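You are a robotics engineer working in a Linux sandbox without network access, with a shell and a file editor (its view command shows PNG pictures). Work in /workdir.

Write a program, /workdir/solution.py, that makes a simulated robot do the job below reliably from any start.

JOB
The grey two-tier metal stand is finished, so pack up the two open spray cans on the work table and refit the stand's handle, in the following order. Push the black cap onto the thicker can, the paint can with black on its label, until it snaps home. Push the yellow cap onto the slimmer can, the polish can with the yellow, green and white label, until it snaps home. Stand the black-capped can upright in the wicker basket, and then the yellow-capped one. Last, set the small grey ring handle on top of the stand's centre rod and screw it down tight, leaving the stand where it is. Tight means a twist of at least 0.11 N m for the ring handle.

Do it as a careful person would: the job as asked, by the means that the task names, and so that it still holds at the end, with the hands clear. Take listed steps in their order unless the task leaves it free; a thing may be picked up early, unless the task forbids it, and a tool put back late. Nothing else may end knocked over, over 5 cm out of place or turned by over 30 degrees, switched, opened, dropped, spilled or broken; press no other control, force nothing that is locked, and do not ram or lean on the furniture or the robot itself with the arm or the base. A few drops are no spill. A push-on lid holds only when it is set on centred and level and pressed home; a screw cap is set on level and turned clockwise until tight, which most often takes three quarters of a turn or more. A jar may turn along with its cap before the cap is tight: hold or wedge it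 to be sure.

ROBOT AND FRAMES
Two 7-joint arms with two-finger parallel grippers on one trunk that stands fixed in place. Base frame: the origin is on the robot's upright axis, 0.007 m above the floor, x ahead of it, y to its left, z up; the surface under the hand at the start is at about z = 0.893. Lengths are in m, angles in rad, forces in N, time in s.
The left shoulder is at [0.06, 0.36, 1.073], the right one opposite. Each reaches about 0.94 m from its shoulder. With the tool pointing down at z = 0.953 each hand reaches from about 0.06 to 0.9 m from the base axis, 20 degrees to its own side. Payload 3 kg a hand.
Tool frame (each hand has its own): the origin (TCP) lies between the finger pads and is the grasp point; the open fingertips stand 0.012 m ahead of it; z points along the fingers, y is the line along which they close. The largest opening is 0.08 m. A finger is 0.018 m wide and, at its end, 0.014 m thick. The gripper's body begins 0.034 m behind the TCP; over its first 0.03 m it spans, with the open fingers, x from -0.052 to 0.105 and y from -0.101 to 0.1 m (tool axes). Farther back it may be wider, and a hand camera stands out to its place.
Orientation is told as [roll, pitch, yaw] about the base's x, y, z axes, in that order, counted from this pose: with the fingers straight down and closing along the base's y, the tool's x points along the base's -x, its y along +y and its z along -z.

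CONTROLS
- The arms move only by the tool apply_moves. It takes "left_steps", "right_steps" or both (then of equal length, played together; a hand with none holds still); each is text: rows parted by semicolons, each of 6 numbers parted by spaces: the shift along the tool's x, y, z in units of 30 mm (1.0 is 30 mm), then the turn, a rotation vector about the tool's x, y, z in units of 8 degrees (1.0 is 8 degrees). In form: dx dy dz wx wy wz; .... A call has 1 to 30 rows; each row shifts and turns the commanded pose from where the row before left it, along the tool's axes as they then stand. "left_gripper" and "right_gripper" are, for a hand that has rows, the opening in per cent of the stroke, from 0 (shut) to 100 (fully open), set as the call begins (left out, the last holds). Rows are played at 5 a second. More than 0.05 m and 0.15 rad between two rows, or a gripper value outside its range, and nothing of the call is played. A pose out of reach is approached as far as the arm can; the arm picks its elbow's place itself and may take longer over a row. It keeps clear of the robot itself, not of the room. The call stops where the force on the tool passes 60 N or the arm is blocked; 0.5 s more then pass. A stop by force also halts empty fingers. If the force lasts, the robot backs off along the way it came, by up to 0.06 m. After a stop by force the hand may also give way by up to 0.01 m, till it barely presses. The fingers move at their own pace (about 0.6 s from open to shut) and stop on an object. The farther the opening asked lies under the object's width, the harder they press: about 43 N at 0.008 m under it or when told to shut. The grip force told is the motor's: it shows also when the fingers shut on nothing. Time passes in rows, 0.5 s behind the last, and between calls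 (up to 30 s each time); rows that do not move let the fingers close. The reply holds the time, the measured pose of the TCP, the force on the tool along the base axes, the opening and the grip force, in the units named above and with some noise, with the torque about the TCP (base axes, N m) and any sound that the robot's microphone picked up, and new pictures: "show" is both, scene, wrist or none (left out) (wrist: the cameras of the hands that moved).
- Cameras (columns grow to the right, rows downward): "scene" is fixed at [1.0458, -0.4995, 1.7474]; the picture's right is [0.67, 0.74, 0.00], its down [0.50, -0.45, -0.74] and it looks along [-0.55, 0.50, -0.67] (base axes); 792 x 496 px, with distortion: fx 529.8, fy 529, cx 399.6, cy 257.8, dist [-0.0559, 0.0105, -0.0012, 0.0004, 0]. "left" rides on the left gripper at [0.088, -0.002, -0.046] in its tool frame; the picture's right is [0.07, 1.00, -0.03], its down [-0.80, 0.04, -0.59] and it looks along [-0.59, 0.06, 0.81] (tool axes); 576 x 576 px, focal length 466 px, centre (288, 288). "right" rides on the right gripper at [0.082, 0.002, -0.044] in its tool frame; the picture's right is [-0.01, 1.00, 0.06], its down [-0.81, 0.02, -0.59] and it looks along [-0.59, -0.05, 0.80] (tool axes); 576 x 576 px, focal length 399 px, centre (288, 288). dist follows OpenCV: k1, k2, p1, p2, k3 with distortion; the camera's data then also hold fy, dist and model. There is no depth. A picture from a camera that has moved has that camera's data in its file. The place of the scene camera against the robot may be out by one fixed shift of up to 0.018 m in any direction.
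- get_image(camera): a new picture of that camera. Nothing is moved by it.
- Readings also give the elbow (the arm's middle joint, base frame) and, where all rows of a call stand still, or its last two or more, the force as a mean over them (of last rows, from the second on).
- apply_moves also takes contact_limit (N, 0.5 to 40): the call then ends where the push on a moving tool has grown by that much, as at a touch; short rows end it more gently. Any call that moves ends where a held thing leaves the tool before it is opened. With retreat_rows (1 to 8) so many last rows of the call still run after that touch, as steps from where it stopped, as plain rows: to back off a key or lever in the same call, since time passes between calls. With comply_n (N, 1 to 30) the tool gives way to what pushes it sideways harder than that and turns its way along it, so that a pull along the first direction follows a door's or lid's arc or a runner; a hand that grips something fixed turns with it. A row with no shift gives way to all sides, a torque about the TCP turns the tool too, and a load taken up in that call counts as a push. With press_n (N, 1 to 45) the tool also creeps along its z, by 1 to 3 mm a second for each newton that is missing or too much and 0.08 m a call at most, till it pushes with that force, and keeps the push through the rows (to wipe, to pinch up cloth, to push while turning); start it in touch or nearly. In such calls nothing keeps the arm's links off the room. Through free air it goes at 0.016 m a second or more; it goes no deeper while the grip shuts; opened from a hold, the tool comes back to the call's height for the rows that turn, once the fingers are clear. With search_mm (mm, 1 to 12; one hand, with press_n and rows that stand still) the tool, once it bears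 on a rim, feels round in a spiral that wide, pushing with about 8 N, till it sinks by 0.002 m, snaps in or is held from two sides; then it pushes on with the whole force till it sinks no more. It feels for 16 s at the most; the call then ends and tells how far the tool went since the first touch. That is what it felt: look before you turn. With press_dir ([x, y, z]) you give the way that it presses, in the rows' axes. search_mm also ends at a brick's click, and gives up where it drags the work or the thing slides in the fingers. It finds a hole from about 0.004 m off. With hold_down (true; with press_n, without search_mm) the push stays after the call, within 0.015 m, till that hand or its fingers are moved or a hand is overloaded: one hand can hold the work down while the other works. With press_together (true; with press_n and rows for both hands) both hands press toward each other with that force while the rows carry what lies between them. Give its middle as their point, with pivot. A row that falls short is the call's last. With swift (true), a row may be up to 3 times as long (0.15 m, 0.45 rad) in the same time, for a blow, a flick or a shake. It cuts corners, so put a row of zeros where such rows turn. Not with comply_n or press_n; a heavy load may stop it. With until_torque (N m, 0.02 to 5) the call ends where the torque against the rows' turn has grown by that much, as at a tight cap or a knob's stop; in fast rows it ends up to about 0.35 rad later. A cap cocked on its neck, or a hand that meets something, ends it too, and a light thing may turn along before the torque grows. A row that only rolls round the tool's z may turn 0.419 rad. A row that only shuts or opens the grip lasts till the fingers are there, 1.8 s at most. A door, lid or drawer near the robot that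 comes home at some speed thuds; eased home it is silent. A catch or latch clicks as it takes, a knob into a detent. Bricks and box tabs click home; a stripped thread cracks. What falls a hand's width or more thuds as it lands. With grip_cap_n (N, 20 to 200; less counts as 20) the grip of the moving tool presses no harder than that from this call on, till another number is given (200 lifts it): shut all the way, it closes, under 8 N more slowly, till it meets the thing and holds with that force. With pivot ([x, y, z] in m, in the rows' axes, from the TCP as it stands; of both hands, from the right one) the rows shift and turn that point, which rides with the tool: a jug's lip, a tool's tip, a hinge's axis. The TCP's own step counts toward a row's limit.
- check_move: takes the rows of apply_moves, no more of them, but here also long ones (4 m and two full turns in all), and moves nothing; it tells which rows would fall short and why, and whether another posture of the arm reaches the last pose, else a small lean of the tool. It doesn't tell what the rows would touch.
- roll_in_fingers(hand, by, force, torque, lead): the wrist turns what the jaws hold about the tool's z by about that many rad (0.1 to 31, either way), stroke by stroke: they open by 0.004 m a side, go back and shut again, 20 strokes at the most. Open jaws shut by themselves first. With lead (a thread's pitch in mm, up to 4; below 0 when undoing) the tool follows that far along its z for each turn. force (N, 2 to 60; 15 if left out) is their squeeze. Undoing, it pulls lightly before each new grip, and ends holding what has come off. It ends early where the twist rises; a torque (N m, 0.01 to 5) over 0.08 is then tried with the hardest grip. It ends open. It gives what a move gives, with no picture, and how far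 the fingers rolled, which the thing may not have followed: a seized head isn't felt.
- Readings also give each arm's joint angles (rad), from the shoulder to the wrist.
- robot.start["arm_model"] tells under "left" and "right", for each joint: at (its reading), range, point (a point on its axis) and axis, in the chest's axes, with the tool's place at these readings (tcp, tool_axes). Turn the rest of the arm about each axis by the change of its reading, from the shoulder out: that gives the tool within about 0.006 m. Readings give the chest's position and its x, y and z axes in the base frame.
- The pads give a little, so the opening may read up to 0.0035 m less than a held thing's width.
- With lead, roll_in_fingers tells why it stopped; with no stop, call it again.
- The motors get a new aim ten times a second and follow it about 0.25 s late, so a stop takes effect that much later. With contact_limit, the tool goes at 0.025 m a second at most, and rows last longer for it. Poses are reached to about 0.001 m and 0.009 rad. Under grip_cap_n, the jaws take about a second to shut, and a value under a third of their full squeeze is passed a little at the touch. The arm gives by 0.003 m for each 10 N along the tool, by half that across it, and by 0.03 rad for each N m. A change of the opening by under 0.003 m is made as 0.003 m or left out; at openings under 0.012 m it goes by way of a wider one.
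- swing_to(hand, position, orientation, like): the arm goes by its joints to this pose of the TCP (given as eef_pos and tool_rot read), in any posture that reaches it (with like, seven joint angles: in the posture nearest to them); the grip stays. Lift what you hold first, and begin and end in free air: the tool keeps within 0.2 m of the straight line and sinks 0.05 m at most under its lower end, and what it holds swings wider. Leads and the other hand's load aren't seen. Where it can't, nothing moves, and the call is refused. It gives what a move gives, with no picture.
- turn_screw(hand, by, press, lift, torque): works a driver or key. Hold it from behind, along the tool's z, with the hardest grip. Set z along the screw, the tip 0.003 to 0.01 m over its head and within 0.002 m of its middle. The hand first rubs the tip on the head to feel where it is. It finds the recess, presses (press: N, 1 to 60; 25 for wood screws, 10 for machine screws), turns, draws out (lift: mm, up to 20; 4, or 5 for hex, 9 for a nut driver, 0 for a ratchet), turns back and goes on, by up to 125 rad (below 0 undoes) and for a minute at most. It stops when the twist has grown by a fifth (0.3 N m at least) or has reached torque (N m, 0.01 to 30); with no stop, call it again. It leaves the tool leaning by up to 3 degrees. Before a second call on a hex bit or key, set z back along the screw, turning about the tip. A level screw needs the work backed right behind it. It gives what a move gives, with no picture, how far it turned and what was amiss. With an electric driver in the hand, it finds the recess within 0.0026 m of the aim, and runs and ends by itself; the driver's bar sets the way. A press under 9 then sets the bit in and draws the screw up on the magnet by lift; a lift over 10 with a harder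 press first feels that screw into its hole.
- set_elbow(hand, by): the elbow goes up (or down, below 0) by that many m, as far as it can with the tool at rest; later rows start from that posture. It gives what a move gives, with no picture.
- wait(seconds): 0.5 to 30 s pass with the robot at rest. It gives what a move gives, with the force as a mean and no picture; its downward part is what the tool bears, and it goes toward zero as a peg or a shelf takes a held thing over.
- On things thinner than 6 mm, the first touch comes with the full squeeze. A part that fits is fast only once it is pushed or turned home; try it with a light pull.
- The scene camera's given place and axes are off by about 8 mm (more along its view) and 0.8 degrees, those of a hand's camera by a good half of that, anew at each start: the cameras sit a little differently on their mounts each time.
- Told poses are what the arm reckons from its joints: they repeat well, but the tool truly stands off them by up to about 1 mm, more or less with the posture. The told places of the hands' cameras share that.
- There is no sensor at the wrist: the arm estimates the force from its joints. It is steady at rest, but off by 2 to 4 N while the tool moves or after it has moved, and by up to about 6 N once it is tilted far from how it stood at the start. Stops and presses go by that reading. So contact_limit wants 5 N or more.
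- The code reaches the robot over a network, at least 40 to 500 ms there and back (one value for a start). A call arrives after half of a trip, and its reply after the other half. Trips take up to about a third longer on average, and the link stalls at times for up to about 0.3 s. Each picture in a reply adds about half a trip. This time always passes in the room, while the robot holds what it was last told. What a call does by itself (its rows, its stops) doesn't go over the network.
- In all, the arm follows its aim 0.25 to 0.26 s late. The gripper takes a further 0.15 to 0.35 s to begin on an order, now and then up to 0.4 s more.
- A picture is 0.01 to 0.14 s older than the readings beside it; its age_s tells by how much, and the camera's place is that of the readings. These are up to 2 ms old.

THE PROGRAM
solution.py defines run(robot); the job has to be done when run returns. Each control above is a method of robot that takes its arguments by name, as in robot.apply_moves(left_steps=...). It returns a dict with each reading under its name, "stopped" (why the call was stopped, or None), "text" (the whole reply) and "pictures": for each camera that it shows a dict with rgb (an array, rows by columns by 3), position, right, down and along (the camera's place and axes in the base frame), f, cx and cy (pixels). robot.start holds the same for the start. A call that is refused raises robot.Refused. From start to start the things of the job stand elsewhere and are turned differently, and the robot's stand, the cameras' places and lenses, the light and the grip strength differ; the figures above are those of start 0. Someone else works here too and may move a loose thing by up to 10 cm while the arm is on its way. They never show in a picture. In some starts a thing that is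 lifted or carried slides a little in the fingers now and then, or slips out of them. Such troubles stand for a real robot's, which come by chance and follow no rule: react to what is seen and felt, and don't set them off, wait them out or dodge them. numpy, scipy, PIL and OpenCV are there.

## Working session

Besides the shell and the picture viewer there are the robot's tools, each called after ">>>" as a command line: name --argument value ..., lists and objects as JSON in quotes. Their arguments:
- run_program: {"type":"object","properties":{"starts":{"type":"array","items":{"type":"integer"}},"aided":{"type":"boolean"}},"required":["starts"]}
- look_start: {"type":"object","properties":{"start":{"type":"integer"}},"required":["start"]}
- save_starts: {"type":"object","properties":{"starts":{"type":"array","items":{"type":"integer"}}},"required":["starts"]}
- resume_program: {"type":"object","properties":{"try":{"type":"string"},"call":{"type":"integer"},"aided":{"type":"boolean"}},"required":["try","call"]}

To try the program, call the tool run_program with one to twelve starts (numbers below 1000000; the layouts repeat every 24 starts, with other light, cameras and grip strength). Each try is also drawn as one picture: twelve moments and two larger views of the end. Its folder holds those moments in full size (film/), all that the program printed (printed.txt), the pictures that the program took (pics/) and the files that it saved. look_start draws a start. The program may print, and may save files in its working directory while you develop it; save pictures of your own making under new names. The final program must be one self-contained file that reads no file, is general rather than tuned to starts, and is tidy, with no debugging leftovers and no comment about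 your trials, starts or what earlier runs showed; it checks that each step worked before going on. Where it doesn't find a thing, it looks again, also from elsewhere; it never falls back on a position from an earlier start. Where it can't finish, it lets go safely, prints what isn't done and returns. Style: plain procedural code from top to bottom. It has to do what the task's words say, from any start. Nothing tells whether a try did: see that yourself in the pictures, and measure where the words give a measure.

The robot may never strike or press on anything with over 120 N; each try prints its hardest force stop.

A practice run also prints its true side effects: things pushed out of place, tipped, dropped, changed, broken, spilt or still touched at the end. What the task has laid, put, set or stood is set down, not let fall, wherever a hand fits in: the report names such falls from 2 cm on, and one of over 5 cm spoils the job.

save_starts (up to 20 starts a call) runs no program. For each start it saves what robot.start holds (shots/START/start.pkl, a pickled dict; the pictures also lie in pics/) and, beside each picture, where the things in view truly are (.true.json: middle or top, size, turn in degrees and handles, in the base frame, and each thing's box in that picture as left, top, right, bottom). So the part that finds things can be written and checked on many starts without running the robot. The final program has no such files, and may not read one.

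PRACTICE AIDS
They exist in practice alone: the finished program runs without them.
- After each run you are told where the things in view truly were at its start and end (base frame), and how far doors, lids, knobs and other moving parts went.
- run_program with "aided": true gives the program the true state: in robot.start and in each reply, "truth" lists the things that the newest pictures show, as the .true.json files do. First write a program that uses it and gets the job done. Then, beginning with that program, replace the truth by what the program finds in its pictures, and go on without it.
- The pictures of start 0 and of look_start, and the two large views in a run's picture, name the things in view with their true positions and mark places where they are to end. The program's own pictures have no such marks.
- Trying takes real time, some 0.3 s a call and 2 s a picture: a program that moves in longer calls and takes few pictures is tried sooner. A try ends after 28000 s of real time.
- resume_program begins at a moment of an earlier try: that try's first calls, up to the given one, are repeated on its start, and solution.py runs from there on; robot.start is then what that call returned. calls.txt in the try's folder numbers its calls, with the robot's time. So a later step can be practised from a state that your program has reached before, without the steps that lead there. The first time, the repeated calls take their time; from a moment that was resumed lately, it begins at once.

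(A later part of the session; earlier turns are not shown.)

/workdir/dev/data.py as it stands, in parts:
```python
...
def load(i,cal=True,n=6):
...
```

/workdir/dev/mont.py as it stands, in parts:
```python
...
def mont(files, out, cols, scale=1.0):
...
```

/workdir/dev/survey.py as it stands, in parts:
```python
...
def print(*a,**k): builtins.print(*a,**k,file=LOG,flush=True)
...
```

View /workdir/tmp/a.png

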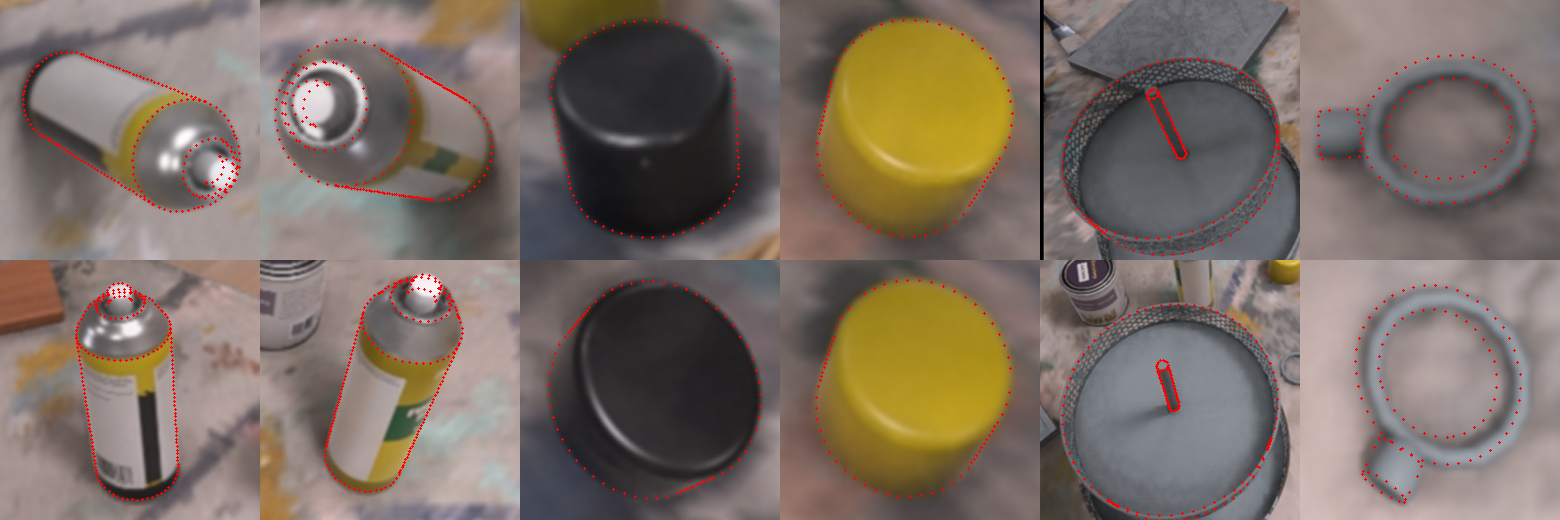

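```bash
cd /workdir && ls . parts dev tmp | head -120 && cat parts/10_camera.py
```

```text
.:
dev
parts
pics
runs
shots
solution.py
start0
tmp

dev:
base.py
data.py
lg.sh
mont.py
reg.py
sh.py
survey.py
t_cal.py
t_cal2.py
t_cal3.py
t_fit.py
t_prof.py

parts:
10_camera.py
20_shapes.py

tmp:
a.png
cal0.pkl
cal1.pkl
cal10.pkl
cal11.pkl
cal2.pkl
cal3.pkl
cal36.pkl
cal37.pkl
cal38.pkl
cal39.pkl
cal4.pkl
cal40.pkl
cal41.pkl
cal42.pkl
cal43.pkl
cal44.pkl
cal45.pkl
cal46.pkl
cal47.pkl
cal5.pkl
cal6.pkl
cal7.pkl
cal8.pkl
cal9.pkl
m0.png
m1.png
m2.png
m3.png
import cv2
import numpy as np
from scipy import ndimage
from scipy.optimize import least_squares
from scipy.spatial.transform import Rotation

HANDS = ("left", "right")
UP = np.array([0.0, 0.0, 1.0])

# What the program has found out so far; "table" starts as the rough height that the job names.
WORLD = {"table": 0.9, "errors": {hand: np.zeros(13) for hand in HANDS}, "things": {}}
# The robot, its last readings, its arm model and the pose that each hand was last told to take.
STATE = {"robot": None, "reading": None, "model": None, "aim": {}}


# ---------------------------------------------------------------- geometry

def unit(vector):
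    vector = np.asarray(vector, float)
    return vector / np.maximum(np.linalg.norm(vector, axis=-1, keepdims=True), 1e-12)


def turn(vector):
    """Rotation matrix of a rotation vector."""
    return cv2.Rodrigues(np.asarray(vector, float))[0]


def turn_between(start, end):
    """Rotation vector, in base axes, that takes one orientation to another."""
    return Rotation.from_matrix(end @ start.T).as_rotvec()


def frame(z, x):
    """Axes with the given z, and x as near to the given one as it can be."""
    z = unit(z)
    y = unit(np.cross(z, x))
    return np.column_stack([np.cross(y, z), y, z])


def heading(angle):
    return np.array([np.cos(angle), np.sin(angle), 0.0])


def bearing(vector):
    return np.arctan2(vector[1], vector[0])


def wrap(angle):
    return (angle + np.pi) % (2 * np.pi) - np.pi


# ---------------------------------------------------------------- arm model

def arm_chain(hand, joints):
    """Points on and directions of the seven joint axes, and the tool's pose, at these joint angles."""
    model, reading = STATE["model"][hand], STATE["reading"]
    axes, shift = np.array(reading["chest axes"]).T, np.array(reading["chest position"])
    points, directions = [], []
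    for point, axis, angle in zip(model["point"], model["axis"], joints - model["at"]):
        points.append(axes @ point + shift)
        directions.append(axes @ axis)
        axes = axes @ turn(axis * angle)
        shift = points[-1] - axes @ point
    return np.array(points), np.array(directions), axes @ model["tcp"] + shift, axes @ model["tool_axes"].T


def joint_error(chain, offsets, position):
    """Shift and turn that small offsets of the joints give to a place on the hand."""
    return offsets @ np.cross(chain[1], position - chain[0]), turn(offsets @ chain[1])


# ---------------------------------------------------------------- cameras

def make_view(hand, picture):
    """A hand camera's picture with the images that the finders work on."""
    rgb = cv2.GaussianBlur(picture["rgb"].astype(np.float32), (0, 0), 0.8)
    rows, columns = np.indices(rgb.shape[:2])
    view = {"hand": hand, "rgb": rgb, "f": picture["f"],
            "centre": np.array([picture["cx"], picture["cy"]]) - 0.5,
            "chain": arm_chain(hand, STATE["reading"][hand + "_joint angles"]),
            "told": (np.array(picture["position"]),
                     np.column_stack([picture["right"], picture["down"], picture["along"]]))}
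    across, below = (columns - picture["cx"]) / picture["f"], (rows - picture["cy"]) / picture["f"]
    view["open"] = (~((below > 0.2) & (np.abs(across) > 0.25))).astype(np.float32)
    return place_camera(view)


def true_camera(view, errors):
    """The camera's pose, given the shift and turn on its mount and the offsets of the arm's joints."""
    position, axes = view["told"]
    shift, twist = joint_error(view["chain"], errors[6:], position)
    return position + axes @ errors[:3] + shift, twist @ axes @ turn(errors[3:6])


def place_camera(view):
    view["position"], view["axes"] = true_camera(view, WORLD["errors"][view["hand"]])
    return view


def project(view, points):
    local = (points - view["position"]) @ view["axes"]
    pixels = view["f"] * local[..., :2] / np.maximum(local[..., 2:], 1e-4) + view["centre"]
    return np.clip(pixels, -5000, 5000)


def sample(image, pixels):
    """Image values at pixel positions of any shape; zero outside the picture."""
    grid = pixels.reshape(-1, pixels.shape[-2] if pixels.ndim > 1 else 1, 2).astype(np.float32)
    return cv2.remap(image, grid, None, cv2.INTER_LINEAR).reshape(pixels.shape[:-1] + image.shape[2:])


def level_grid(low, high, step, z):
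    x, y = np.meshgrid(np.arange(low[0], high[0], step), np.arange(low[1], high[1], step))
    return np.dstack([x, y, np.full_like(x, z)])


def table_texture(view, grid):
    """The view laid flat on the table, and how finely it resolves each place (0 where it does not see it)."""
    pixels = project(view, grid)
    flat = np.log(sample(view["rgb"], pixels) + 10)
    flat = cv2.GaussianBlur(flat, (0, 0), 1) - cv2.GaussianBlur(flat, (0, 0), 5)
    sight = view["position"] - grid
    distance = np.linalg.norm(sight, axis=2)
    steep = sight[..., 2] / distance
    seen = cv2.erode(((sample(view["open"], pixels) > 0.99) & (steep > 0.5)).astype(np.uint8), np.ones((33, 33)))
    return flat, seen * steep / distance


def match_table(views, search):
    """Pairs of rays that meet at one spot of the table's pattern, each with a weight matrix."""
    step, half = 0.002, 12
    grid = level_grid((0.25, -0.8), (1.25, 0.7), step, WORLD["table"])
    flats, fineness = zip(*[table_texture(view, grid) for view in views])
    fineness, wide, matches = np.array(fineness), half + search, []
    for row in range(wide, grid.shape[0] - wide, 18):
        for column in range(wide, grid.shape[1] - wide, 18):
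            order = [k for k in np.argsort(-fineness[:, row, column]) if fineness[k, row, column] > 0]
            for k in order[1:]:
                patch = flats[order[0]][row - half:row + half + 1, column - half:column + half + 1]
                area = flats[k][row - wide:row + wide + 1, column - wide:column + wide + 1]
                likeness = cv2.matchTemplate(area, patch, cv2.TM_CCOEFF_NORMED)
                _, peak, _, (u, v) = cv2.minMaxLoc(likeness)
                if peak < 0.8 or min(u, v) == 0 or max(u, v) == 2 * search:
                    continue
                near = likeness[v - 1:v + 2, u - 1:u + 2].astype(float)
                mixed = (near[0, 2] + near[2, 0] - near[0, 0] - near[2, 2]) / 4
                bend = np.array([[2 * peak - near[1, 0] - near[1, 2], mixed], [mixed, 2 * peak - near[0, 1] - near[2, 1]]])
                if np.linalg.eigvalsh(bend)[0] < 0.02:
                    continue
                shift = np.linalg.solve(bend, [near[1, 2] - near[1, 0], near[2, 1] - near[0, 1]]) / 2
                spot = grid[row, column] + np.append(shift + [u - search, v - search], 0) * step
                rays = [(point - views[j]["position"]) @ views[j]["axes"]
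                        for j, point in ((order[0], grid[row, column]), (k, spot))]
                matches.append(((order[0], k), rays, np.linalg.cholesky(bend / 0.15).T))
    return [np.array(part) for part in zip(*matches)]


def table_misfit(guess, views, pairs, rays, weights):
    """How far apart matched rays meet the table (mm), followed by a pull of all errors toward zero."""
    errors = dict(zip(HANDS, guess[1:].reshape(2, 13)))
    positions, axes = map(np.array, zip(*[true_camera(view, errors[view["hand"]]) for view in views]))
    along = np.einsum("npij,npj->npi", axes[pairs], rays)
    spots = positions[pairs] + along * (guess[0] - positions[pairs][..., 2:]) / along[..., 2:]
    apart = np.einsum("nij,nj->ni", weights, spots[:, 0, :2] - spots[:, 1, :2])
    usual = np.tile([0.003, 0.003, 0.007] + [0.006] * 3 + [0.001] * 7, 2)
    return np.append(apart.ravel() / 0.001, np.repeat(guess[1:] / usual / 5, 25))


def calibrate(views):
    """Find the table's height and the errors of the cameras' told places from the table's pattern."""
    for search in (14, 5):
        matches = match_table(views, search)
        if not matches or len(matches[0]) < 60:
            return False
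        guess = np.concatenate([[WORLD["table"]]] + [WORLD["errors"][hand] for hand in HANDS])
        best = least_squares(table_misfit, guess, loss="cauchy", x_scale=0.005, xtol=1e-4, args=(views, *matches)).x
        WORLD["table"], WORLD["errors"] = best[0], dict(zip(HANDS, best[1:].reshape(2, 13)))
        for view in views:
            place_camera(view)
    return True
```

```bash
cd /workdir && cat parts/20_shapes.py && cat dev/data.py dev/t_fit.py dev/base.py dev/survey.py dev/lg.sh dev/sh.py
```

```text
# ---------------------------------------------------------------- outlines of round things

def lathe(profile, axes=None):
    """A turned part. Profile rows run upward on the outside: radius and height in mm, 1 for a visible crease."""
    profile = np.array(profile, float)
    radius, height = profile[:, 0] / 1000, profile[:, 1] / 1000
    return {"radius": radius, "height": height, "crease": profile[:, 2] > 0,
            "normal": unit(np.column_stack([np.diff(height), -np.diff(radius)])),
            "axes": np.eye(3) if axes is None else axes}


def can_shape(radius, shoulder, top):
    dome = [(radius - 1.5, shoulder + 2.5, 0), (0.77 * radius, top - 21, 0), (16.5, top - 15, 0)]
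    valve = [(16.5, top - 12, 1), (8, top - 12, 0), (8, top - 1, 0), (7, top, 0), (0, top, 0)]
    return [lathe([(0, 0, 0), (radius - 1.5, 0, 0), (radius, 3, 0), (radius, shoulder, 1)] + dome + valve)]


def cap_shape(radius, top):
    corner = [(radius - 6 + 6 * np.cos(a), top - 6 + 6 * np.sin(a), 0) for a in np.linspace(0, np.pi / 2, 5)]
    return [lathe([(0, 0, 0), (radius, 0, 0)] + corner + [(0, top, 0)])]


def drum_shape(radius, bottom, top, axes=None):
    return lathe([(0, bottom, 0), (radius, bottom, 0), (radius, top, 1), (0, top, 0)], axes)


RING_RADIUS, WIRE_RADIUS, HUB_RADIUS, HUB_END = 0.0245, 0.004, 0.008, 0.0415
WIRE = [(1000 * (RING_RADIUS + WIRE_RADIUS * np.sin(a)), -1000 * WIRE_RADIUS * np.cos(a), 0)
        for a in np.linspace(0, 2 * np.pi * 17 / 16, 18)]

# Each thing at scale 1: the parts that give its outline, and its radius and height. A round thing's
# position is the middle of its foot and its z runs along its axis; the ring's x points to its hub.
SHAPES = {
    "black can": {"parts": can_shape(32.5, 144.5, 179), "radius": 0.033, "height": 0.179, "shoulder": 0.1465},
    "yellow can": {"parts": can_shape(28.5, 163.5, 198), "radius": 0.029, "height": 0.198, "shoulder": 0.1655},
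    "black cap": {"parts": cap_shape(33, 52), "radius": 0.033, "height": 0.052},
    "yellow cap": {"parts": cap_shape(29, 53), "radius": 0.029, "height": 0.053},
    "tin": {"parts": [drum_shape(43.5, 0, 95)], "radius": 0.0435, "height": 0.098},
    "stand": {"parts": [drum_shape(95, 203, 243), drum_shape(4.5, 208, 300)], "radius": 0.121, "height": 0.3},
    "ring": {"parts": [lathe(WIRE), drum_shape(1000 * HUB_RADIUS, 30, 1000 * HUB_END, frame([1, 0, 0], UP))],
             "radius": HUB_END, "height": 0.012},
}


def make_thing(name, position, axes=None, scale=1.0):
    return {"name": name, "position": np.array(position, float), "scale": scale,
            "axes": np.eye(3) if axes is None else axes}


def size_of(thing, measure):
    return SHAPES[thing["name"]][measure] * thing["scale"]


def part_outline(part, eye):
    """Points and tangents of a turned part's silhouette and creases as seen from eye, in the part's axes."""
    radius, height, normal = part["radius"], part["height"], part["normal"]
    away, towards = np.hypot(*eye[:2]), bearing(eye)
    offset = normal[:, 1] * (eye[2] - height[:-1]) - normal[:, 0] * radius[:-1]
    points, tangents = [], []
    for k in range(1, len(radius) - 1):
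        angle = np.linspace(-np.pi, np.pi, int(np.clip(radius[k] * 1600, 14, 70)), endpoint=False)
        before, after = (normal[j, 0] * away * np.cos(angle) + offset[j] > 0 for j in (k - 1, k))
        angle = angle[(before != after) | (part["crease"][k] & before)] + towards
        points.append(np.column_stack([radius[k] * np.cos(angle), radius[k] * np.sin(angle), 0 * angle + height[k]]))
        tangents.append(np.column_stack([-np.sin(angle), np.cos(angle), 0 * angle]))
    for k in np.flatnonzero(np.abs(offset) < np.abs(normal[:, 0]) * away):
        for side in (-1, 1):
            outward = heading(towards + side * np.arccos(-offset[k] / (normal[k, 0] * away)))
            start, end = (outward * radius[j] + UP * height[j] for j in (k, k + 1))
            count = int(np.linalg.norm(end - start) / 0.004)
            points.append(start + np.outer((np.arange(count) + 0.5) / max(count, 1), end - start))
            tangents.append(np.tile(unit(end - start), (count, 1)))
    return np.vstack(points), np.vstack(tangents)


def to_base(thing, points):
    return thing["position"] + (points * thing["scale"]) @ thing["axes"].T


def outline(thing, view):
    """The outline's points that lie in the picture: in the thing's axes, as pixels, and their pixel normals."""
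    eye = (view["position"] - thing["position"]) @ thing["axes"] / thing["scale"]
    pieces = [[half @ part["axes"].T for half in part_outline(part, eye @ part["axes"])]
              for part in SHAPES[thing["name"]]["parts"]]
    points, tangents = (np.vstack(half) for half in zip(*pieces))
    pixels = project(view, to_base(thing, points))
    along = unit(project(view, to_base(thing, points + 0.001 * tangents)) - pixels)
    seen = sample(view["open"], pixels) > 0.99
    return points[seen], pixels[seen], along[seen, ::-1] * [1, -1], seen.mean()


def nearest_edges(view, pixels, normals, reach):
    """For each outline point, how many pixels off along its normal the best edge lies, and its strength."""
    steps = np.arange(-np.ceil(reach) - 2, np.ceil(reach) + 2.1, 0.5)
    line = pixels[:, None] + steps[:, None] * normals[:, None]
    sideways = 1.5 * normals[:, None, ::-1] * [1, -1]
    one, middle, other = (sample(view["rgb"], line + k * sideways) for k in (-1, 0, 1))
    across = np.linalg.norm(np.gradient((one + middle + other) / 3, 0.5, axis=1), axis=2)
    edge = (across - np.linalg.norm(one - other, axis=2) / 3) / (middle.mean(axis=(1, 2))[:, None] + 20)
    edge = ndimage.gaussian_filter1d(edge * (sample(view["open"], line) > 0.99), 1.0, axis=1)
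    peaks = (edge >= np.roll(edge, 1, axis=1)) & (edge >= np.roll(edge, -1, axis=1)) & (np.abs(steps) <= reach)
    worth = peaks * np.clip(edge, 0, 0.15) * np.exp(-(steps / reach) ** 2)
    rows, best = np.arange(len(pixels)), np.clip(worth.argmax(axis=1), 1, len(steps) - 2)
    low, top, high = (edge[rows, best + k] for k in (-1, 0, 1))
    fine = np.clip(0.25 * (high - low) / np.maximum(2 * top - low - high, 1e-6), -0.25, 0.25)
    return steps[best] + fine, np.clip(top * peaks[rows, best] / 0.04 - 0.4, 0, 1)


def changed(thing, change):
    """The thing shifted (0-2), turned about the base's axes (3-5) and scaled (6)."""
    return dict(thing, position=thing["position"] + change[:3], axes=turn(change[3:6]) @ thing["axes"],
                scale=thing["scale"] * (1 + change[6]))


def fit_outline(thing, views, free, reaches=(0.008, 0.006, 0.004, 0.003, 0.002)):
    """Move a thing till its outline lies on the pictures' edges. free lists the entries of changed() that may vary.

    The result's "support" holds, for each view that shows it, the share of its outline that found an edge.
    """
    nudges = np.eye(7)[list(free)] * [1, 1, 1, 20, 20, 20, 10] * 0.001
    for reach in reaches:
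        slopes, gaps, weights, support = [], [], [], []
        for view in views:
            points, pixels, normals, share = outline(thing, view)
            if share < 0.5:
                continue
            fineness = view["f"] / np.linalg.norm(to_base(thing, points.mean(axis=0)) - view["position"])
            gap, strength = nearest_edges(view, pixels, normals, max(2.0, reach * fineness))
            close = max(0.9, 0.0008 * fineness)
            support.append(np.mean(strength * (np.abs(gap) < 1.3 * close)))
            slopes.append(np.column_stack([np.sum((project(view, to_base(changed(thing, nudge), points)) - pixels)
                                                  * normals, axis=1) for nudge in nudges]) / close)
            gaps.append(gap / close)
            weights.append(strength)
        if not support:
            return dict(thing, support=np.zeros(0))
        slope, gap, weight = np.vstack(slopes), np.concatenate(gaps), np.concatenate(weights)
        step = np.zeros(len(nudges))
        for width in (4.0, 2.0, 1.0, 0.7, 0.7):
            trust = slope.T * weight / (1 + ((gap - slope @ step) / width) ** 2)
            step = np.linalg.solve(trust @ slope + 0.2 * np.eye(len(step)), trust @ gap)
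        thing = dict(changed(thing, step @ nudges), support=np.array(support))
    return thing


def backing(thing, count=3):
    """Mean support in the best few views; a missing view counts as none."""
    return np.sort(thing["support"])[::-1][:count].sum() / count


import pickle,glob,sys,os,numpy as np,time,cv2
sys.path.insert(0,'/workdir/dev')
from mont import mont
np.set_printoptions(precision=4,suppress=True,linewidth=200)
def src(upto='99'):
    return [f for f in sorted(glob.glob('/workdir/parts/*.py')) if os.path.basename(f)[:2]<=upto]
for f in src(): exec(compile(open(f).read(),f,'exec'))
STARTS=list(range(12))+list(range(36,48))
def truths(out):
    T={}
    for t in sum([o.get('truth',[]) for o in out],[]):
        n=t['name']
        if n=='lid': n='black cap' if t['size'][2]/t['size'][0]<0.85 else 'yellow cap'
        if 'top' in t: n='floor'
        T[{'spray can':'black can','furniture polish can':'yellow can','two-tier stand':'stand','wicker basket':'basket','ring handle':'ring','white paint lid':'tin'}.get(n,n)]=t
    return T
def load(i,cal=True,n=6):
    out=pickle.load(open(glob.glob('/workdir/runs/01[34]_start%d/survey.pkl'%i)[0],'rb'))
    WORLD.update(table=0.9,errors={h:np.zeros(13) for h in HANDS},things={})
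    STATE['model']={h:{k:np.array(v) for k,v in out[0]['arm_model'][h].items()} for h in HANDS}
    if cal: WORLD.update(pickle.load(open('/workdir/tmp/cal%d.pkl'%i,'rb')))
    V=[]
    for o in out[:n]:
        STATE['reading']=o; V+=[make_view(h,o['pictures'][h]) for h in HANDS]
    return V,truths(out),out
def crop(v,X,half,scale=3,pts=None,cols=None):
    c=project(v,np.array(X,float)); M=np.array([[scale,0,(half-c[0])*scale],[0,scale,(half-c[1])*scale]])
    im=cv2.warpAffine(np.clip(v['rgb'][:,:,::-1],0,255).astype(np.uint8),M,(int(2*half*scale),)*2,flags=cv2.INTER_CUBIC)
    if pts is not None:
        for k,q in enumerate(project(v,pts)): cv2.circle(im,tuple(np.round(M@np.r_[q,1]).astype(int).tolist()),1,(0,0,255) if cols is None else cols[k],-1)
    return np.ascontiguousarray(im[::-1,::-1])
def true_thing(T,n,Z):
    t=T[n]; c=np.array(t['centre'])
    if n=='ring':
        a=unit(heading(np.radians(t['yaw']+90))+UP*0.087)
        return make_thing(n,np.r_[(c-0.0065*a)[:2],Z+0.0058],frame(np.cross(a,np.cross(UP,a)),a))
    sc=1.0 if n in('stand','tin') else T[n.replace('cap','can')]['size'][2]/SHAPES[n.replace('cap','can')]['height']
    return make_thing(n,[c[0],c[1],Z],scale=sc)
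def draw(th,v,px=260):
    pts,pix,nor,share=outline(th,v)
    P=to_base(th,pts); lo,hi=pix.min(0),pix.max(0); half=(hi-lo).max()/2*1.2
    X=to_base(th,(pts.min(0)+pts.max(0))/2)
    return cv2.resize(crop(v,X,half,px/2/half,P),(px,px))
from data import *
names=sys.argv[1:] or ['black can','yellow can','black cap','yellow cap','stand','ring']
E={n:[] for n in names}; ims=[]
for i in STARTS[::2]:
    V,T,out=load(i,n=7)
    for n in names:
        t0=true_thing(T,n,WORLD['table'])
        th=fit_outline(t0,V,(0,1,2,5,6) if n=='ring' else (0,1,2,6))
        E[n].append(np.r_[(th['position']-t0['position'])*1e3,(th['scale']/t0['scale']-1)*100,np.degrees(turn_between(t0['axes'],th['axes'])[2]),backing(th),len(th['support'])])
        if i in(0,):
            vs=sorted([v for v in V if outline(th,v)[3]>0.9],key=lambda v:np.linalg.norm(v['position']-th['position']))
            ims.append(np.vstack([draw(th,v) for v in vs[:2]]))
for n in names: print(n,np.mean(E[n],0).round(2),np.std(E[n],0).round(2))
mont(ims,'../tmp/a.png',6)
import numpy as np, pickle, cv2
from scipy.spatial.transform import Rotation as Rot
R0=np.diag([-1.,1.,-1.])
S={}
def rot(yaw=0,tilt=0,spin=0):
    "tool z leans by tilt toward azimuth yaw; spin about the (downward) tool axis, ccw seen from above"
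    return Rot.from_euler('ZYZ',[yaw,-tilt,spin]).as_matrix()@R0
def pose(h):
    r=S['r']; return np.array(r[h+'_eef_pos']),Rot.from_euler('xyz',r[h+'_tool_rot']).as_matrix()@R0
def rows(p0,Ra,p1,Rb,step=0.04,turn=0.13):
    w=Rot.from_matrix(Ra.T@Rb).as_rotvec(); d=np.array(p1)-p0
    n=int(max(1,np.ceil(np.linalg.norm(d)/step),np.ceil(np.linalg.norm(w)/turn)))
    out=[]
    for k in range(n):
        Rk=Ra@Rot.from_rotvec(w*k/n).as_matrix()
        out.append(np.r_[Rk.T@d/n/0.03,w/n/np.radians(8)])
    return out
def txt(rs): return '; '.join(' '.join('%.5f'%v for v in r) for r in rs)
def brief(h,tag=''):
    r=S['r']
    extra=[l for l in r['text'].split('\n') if not l.startswith(('left_','right_','chest','t:')) and 'joints allow' not in l]
    print(tag,'t',r['t'],h,r[h+'_eef_pos'],r[h+'_tool_rot'],'F',r[h+'_contact_force'],'T',r[h+'_wrist_torque'],'w',r[h+'_width'],r[h+'_grasp_force'],*(['q',r[h+'_joint angles']] if S.get('q') else []),[e[:S.get('cut',90)] for e in extra])
def play(h,rs,grip=None,tag='',**kw):
    robot=S['robot']
    for i in range(0,len(rs),30):
        a=dict(kw); a[h+'_steps']=txt(rs[i:i+30])
        if grip is not None: a[h+'_gripper']=grip
        S['r']=robot.apply_moves(**a)
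        if S['r']['stopped']: break
    brief(h,tag)
    return S['r']
def go(h,p,R=None,step=0.04,turn=0.13,**kw):
    p0,Ra=S.get(h) or pose(h)
    R=Ra if R is None else R
    r=play(h,rows(p0,Ra,p,R,step,turn),**kw)
    S[h]=None if r['stopped'] else (np.array(p,float),R)
    return r
def truth(r,name):
    return [t for t in r.get('truth',[]) if t['name']==name and 'centre' in t]
def show(r,*names):
    for n in names:
        for t in truth(r,n): print('      >',t['name'],t['centre'],t['yaw'],t['tilt'],t['foot_top_z'])
def frame(z,x):
    z=np.array(z,float); z/=np.linalg.norm(z); x=np.array(x,float); x=x-z*(x@z); x/=np.linalg.norm(x)
    return np.c_[x,np.cross(z,x),z]
def still(h,n=1,**kw): return play(h,[np.zeros(6)]*n,**kw)
def snap(cam,name):
    r=S['robot'].get_image(camera=cam); S['r']=r if 'left_eef_pos' in r else S['r']
    S['n']=S.get('n',0)+1
    pickle.dump(r,open('v%02d_%s.pkl'%(S['n'],name),'wb'))
    return r
def view(h,target,dist,R):
    "put the camera so that target lies on its axis"
    st=S['robot'].start
    c=np.array([0.085,0,-0.045]); a=np.array([-0.59,0,0.807])
    return np.array(target)-R@(c+a*dist)
def init(robot):
    S['robot']=robot; S['r']=robot.start
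import builtins
LOG=open('log.txt','w')
def print(*a,**k): builtins.print(*a,**k,file=LOG,flush=True)
def st(cam='right'):
    r=S['robot'].get_image(camera=cam)
    print('          ',[(t['centre'],t['yaw'],t['tilt']) for n in ('ring handle','two-tier stand') for t in truth(r,n)])
    return r
import numpy as np, pickle, cv2
from scipy.spatial.transform import Rotation as Rot
R0=np.diag([-1.,1.,-1.])
S={}
def rot(yaw=0,tilt=0,spin=0):
    "tool z leans by tilt toward azimuth yaw; spin about the (downward) tool axis, ccw seen from above"
    return Rot.from_euler('ZYZ',[yaw,-tilt,spin]).as_matrix()@R0
def pose(h):
    r=S['r']; return np.array(r[h+'_eef_pos']),Rot.from_euler('xyz',r[h+'_tool_rot']).as_matrix()@R0
def rows(p0,Ra,p1,Rb,step=0.04,turn=0.13):
    w=Rot.from_matrix(Ra.T@Rb).as_rotvec(); d=np.array(p1)-p0
    n=int(max(1,np.ceil(np.linalg.norm(d)/step),np.ceil(np.linalg.norm(w)/turn)))
    out=[]
    for k in range(n):
        Rk=Ra@Rot.from_rotvec(w*k/n).as_matrix()
        out.append(np.r_[Rk.T@d/n/0.03,w/n/np.radians(8)])
    return out
def txt(rs): return '; '.join(' '.join('%.5f'%v for v in r) for r in rs)
def brief(h,tag=''):
    r=S['r']
    extra=[l for l in r['text'].split('\n') if not l.startswith(('left_','right_','chest','t:')) and 'joints allow' not in l]
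    print(tag,'t',r['t'],h,r[h+'_eef_pos'],r[h+'_tool_rot'],'F',r[h+'_contact_force'],'T',r[h+'_wrist_torque'],'w',r[h+'_width'],r[h+'_grasp_force'],*(['q',r[h+'_joint angles']] if S.get('q') else []),[e[:S.get('cut',90)] for e in extra])
def play(h,rs,grip=None,tag='',**kw):
    robot=S['robot']
    for i in range(0,len(rs),30):
        a=dict(kw); a[h+'_steps']=txt(rs[i:i+30])
        if grip is not None: a[h+'_gripper']=grip
        S['r']=robot.apply_moves(**a)
        if S['r']['stopped']: break
    brief(h,tag)
    return S['r']
def go(h,p,R=None,step=0.04,turn=0.13,**kw):
    p0,Ra=S.get(h) or pose(h)
    R=Ra if R is None else R
    r=play(h,rows(p0,Ra,p,R,step,turn),**kw)
    S[h]=None if r['stopped'] else (np.array(p,float),R)
    return r
def truth(r,name):
    return [t for t in r.get('truth',[]) if t['name']==name and 'centre' in t]
def show(r,*names):
    for n in names:
        for t in truth(r,n): print('      >',t['name'],t['centre'],t['yaw'],t['tilt'],t['foot_top_z'])
def frame(z,x):
    z=np.array(z,float); z/=np.linalg.norm(z); x=np.array(x,float); x=x-z*(x@z); x/=np.linalg.norm(x)
    return np.c_[x,np.cross(z,x),z]
def still(h,n=1,**kw): return play(h,[np.zeros(6)]*n,**kw)
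def snap(cam,name):
    r=S['robot'].get_image(camera=cam); S['r']=r if 'left_eef_pos' in r else S['r']
    S['n']=S.get('n',0)+1
    pickle.dump(r,open('v%02d_%s.pkl'%(S['n'],name),'wb'))
    return r
def view(h,target,dist,R):
    "put the camera so that target lies on its axis"
    st=S['robot'].start
    c=np.array([0.085,0,-0.045]); a=np.array([-0.59,0,0.807])
    return np.array(target)-R@(c+a*dist)
def init(robot):
    S['robot']=robot; S['r']=robot.start
import builtins
LOG=open('log.txt','w')
def print(*a,**k): builtins.print(*a,**k,file=LOG,flush=True)
def st(cam='right'):
    r=S['robot'].get_image(camera=cam)
    print('          ',[(t['centre'],t['yaw'],t['tilt']) for n in ('ring handle','two-tier stand') for t in truth(r,n)])
    return r
def both(goals,**kw):
    rs={h:rows(*(S.get(h) or pose(h)),*g) for h,g in goals.items()}
    n=max(len(r) for r in rs.values())+1
    a={h+'_steps':txt(r+[np.zeros(6)]*(n-len(r))) for h,r in rs.items()}
    S['r']=r=S['robot'].apply_moves(**a,**kw)
    for h,g in goals.items():
        S[h]=(np.array(g[0],float),g[1]) if 'reach' not in r['text'] else None
        brief(h)
    return r
def run(robot):
    init(robot); S['q']=1; S['cut']=200
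    out=[robot.start]
    L=[([0.36,0.40,1.42],rot(0,-0.1,0.0)),([0.50,0.44,1.42],rot(0,0.0,-1.2)),([0.66,0.32,1.39],rot(-0.1,0.7,-2.9)),([0.60,0.12,1.38],rot(-0.3,0.3,-0.5)),([0.42,0.05,1.38],rot(0,0,0.9))]
    Rr=[([0.40,-0.10,1.38],rot(0,0,0.7)),([0.60,-0.55,1.40],rot(0,0.35,1.5)),([0.64,-0.36,1.38],rot(0.0,0.75,2.9)),([0.40,-0.52,1.42],rot(0,-0.1,0.0)),([0.46,-0.26,1.40],rot(0,-0.15,-0.8))]
    for l,r in zip(L,Rr):
        out.append(both({'left':l,'right':r},show='wrist'))
    out.append(both({'left':([0.46,0.06,1.24],rot(0,0,0.9)),'right':([0.46,-0.26,1.22],rot(0,0,1.0))},show='wrist'))
    pickle.dump(out,open('survey.pkl','wb'))
#!/bin/bash
python3 - "$@" <<'P'
import sys,glob,re
d=sorted(glob.glob('/workdir/runs/%s*'%(sys.argv[1] if len(sys.argv)>1 else '')))[-1]
s=open(d+'/log.txt').read()
s=re.sub(r'\n      +',' ',s); s=re.sub(r' t [\d.]+ ',' ',s); s=s.replace(', ',' ').replace(' []','').replace("stopped in row",'stop')
print(s)
P
import sys,glob,pickle,cv2,numpy as np
sys.path.insert(0,'/workdir/dev')
from mont import mont
# usage: sh.py rundir cols scale [pattern...]
d=sorted(glob.glob('/workdir/runs/%s*'%sys.argv[1]))[-1]
fs=sorted(f for p in (sys.argv[4:] or ['']) for f in glob.glob(d+'/v*%s*.pkl'%p))
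ims=[]
for f in fs:
    for c,p in pickle.load(open(f,'rb'))['pictures'].items():
        im=np.ascontiguousarray(p['rgb'][:,:,::-1])
        if c!='scene' and p['down'][2]>0: im=np.ascontiguousarray(im[::-1,::-1])
        cv2.putText(im,f.split('/')[-1][:-4]+' '+c,(5,25),0,0.9,(0,255,0),2); ims.append(im)
mont(ims,'/workdir/tmp/a.png',int(sys.argv[2]),float(sys.argv[3]))
```

View /workdir/start0/pics/000_scene.png

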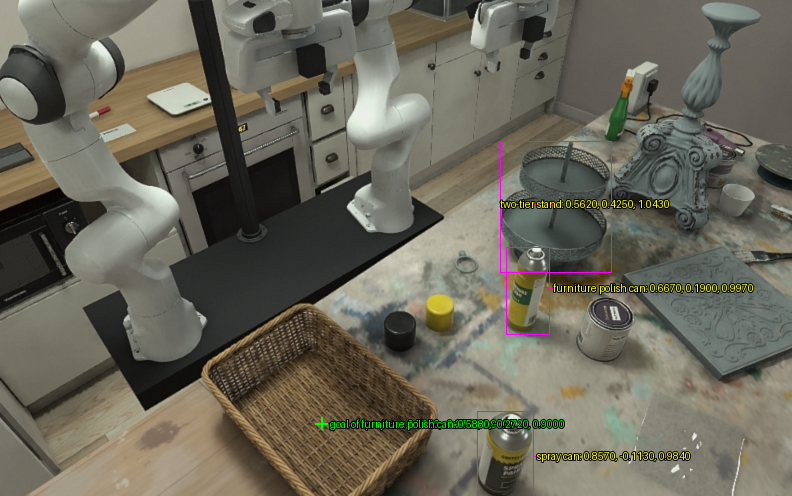

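```bash
cd /workdir/dev && cat mont.py && cat > t_show.py <<'E'
from data import *
i=int(sys.argv[1])
V,T,out=load(i)
ims=[np.clip(v['rgb'][:,:,::-1],0,255).astype(np.uint8) for v in V]
mont(ims,'../tmp/a.png',4,0.6)
for k,t in T.items(): print(k,{a:b for a,b in t.items() if a in('centre','size','yaw','tilt','top')})
E
python3 t_show.py 10
```

```text
import sys, cv2, numpy as np
def mont(files, out, cols, scale=1.0):
    ims=[cv2.imread(f) if isinstance(f,str) else f for f in files]
    ims=[cv2.resize(i,None,fx=scale,fy=scale,interpolation=cv2.INTER_AREA if scale<1 else cv2.INTER_CUBIC) if scale!=1 else i for i in ims]
    h=max(i.shape[0] for i in ims); w=max(i.shape[1] for i in ims)
    rows=(len(ims)+cols-1)//cols
    M=np.zeros((rows*h,cols*w,3),np.uint8)
    for k,i in enumerate(ims):
        M[k//cols*h:k//cols*h+i.shape[0],k%cols*w:k%cols*w+i.shape[1]]=i
    cv2.imwrite(out,M)
if __name__=='__main__':
    mont(sys.argv[4:],sys.argv[1],int(sys.argv[2]),float(sys.argv[3]))
black can {'centre': [0.961, -0.26, 1.004], 'size': [0.069, 0.069, 0.188], 'yaw': 100.0, 'tilt': 0}
yellow can {'centre': [0.936, -0.027, 1.015], 'size': [0.062, 0.062, 0.21], 'yaw': 84.0, 'tilt': 0}
floor {'top': [0.679, -0.32, 0.917], 'size': [0.29, 0.179], 'yaw': -174.0}
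stand {'centre': [0.699, 0.31, 1.06], 'size': [0.242, 0.242, 0.3], 'yaw': -168.0, 'tilt': 0}
basket {'centre': [0.679, -0.32, 0.97], 'size': [0.345, 0.232, 0.121], 'yaw': -174.0, 'tilt': 0}
yellow cap {'centre': [0.636, 0.05, 0.938], 'size': [0.062, 0.062, 0.056], 'yaw': 130.0, 'tilt': 0}
black cap {'centre': [0.604, -0.102, 0.937], 'size': [0.069, 0.069, 0.054], 'yaw': 95.0, 'tilt': 0}
ring {'centre': [0.519, 0.195, 0.915], 'size': [0.057, 0.016, 0.07], 'yaw': 118.0, 'tilt': 95}
```

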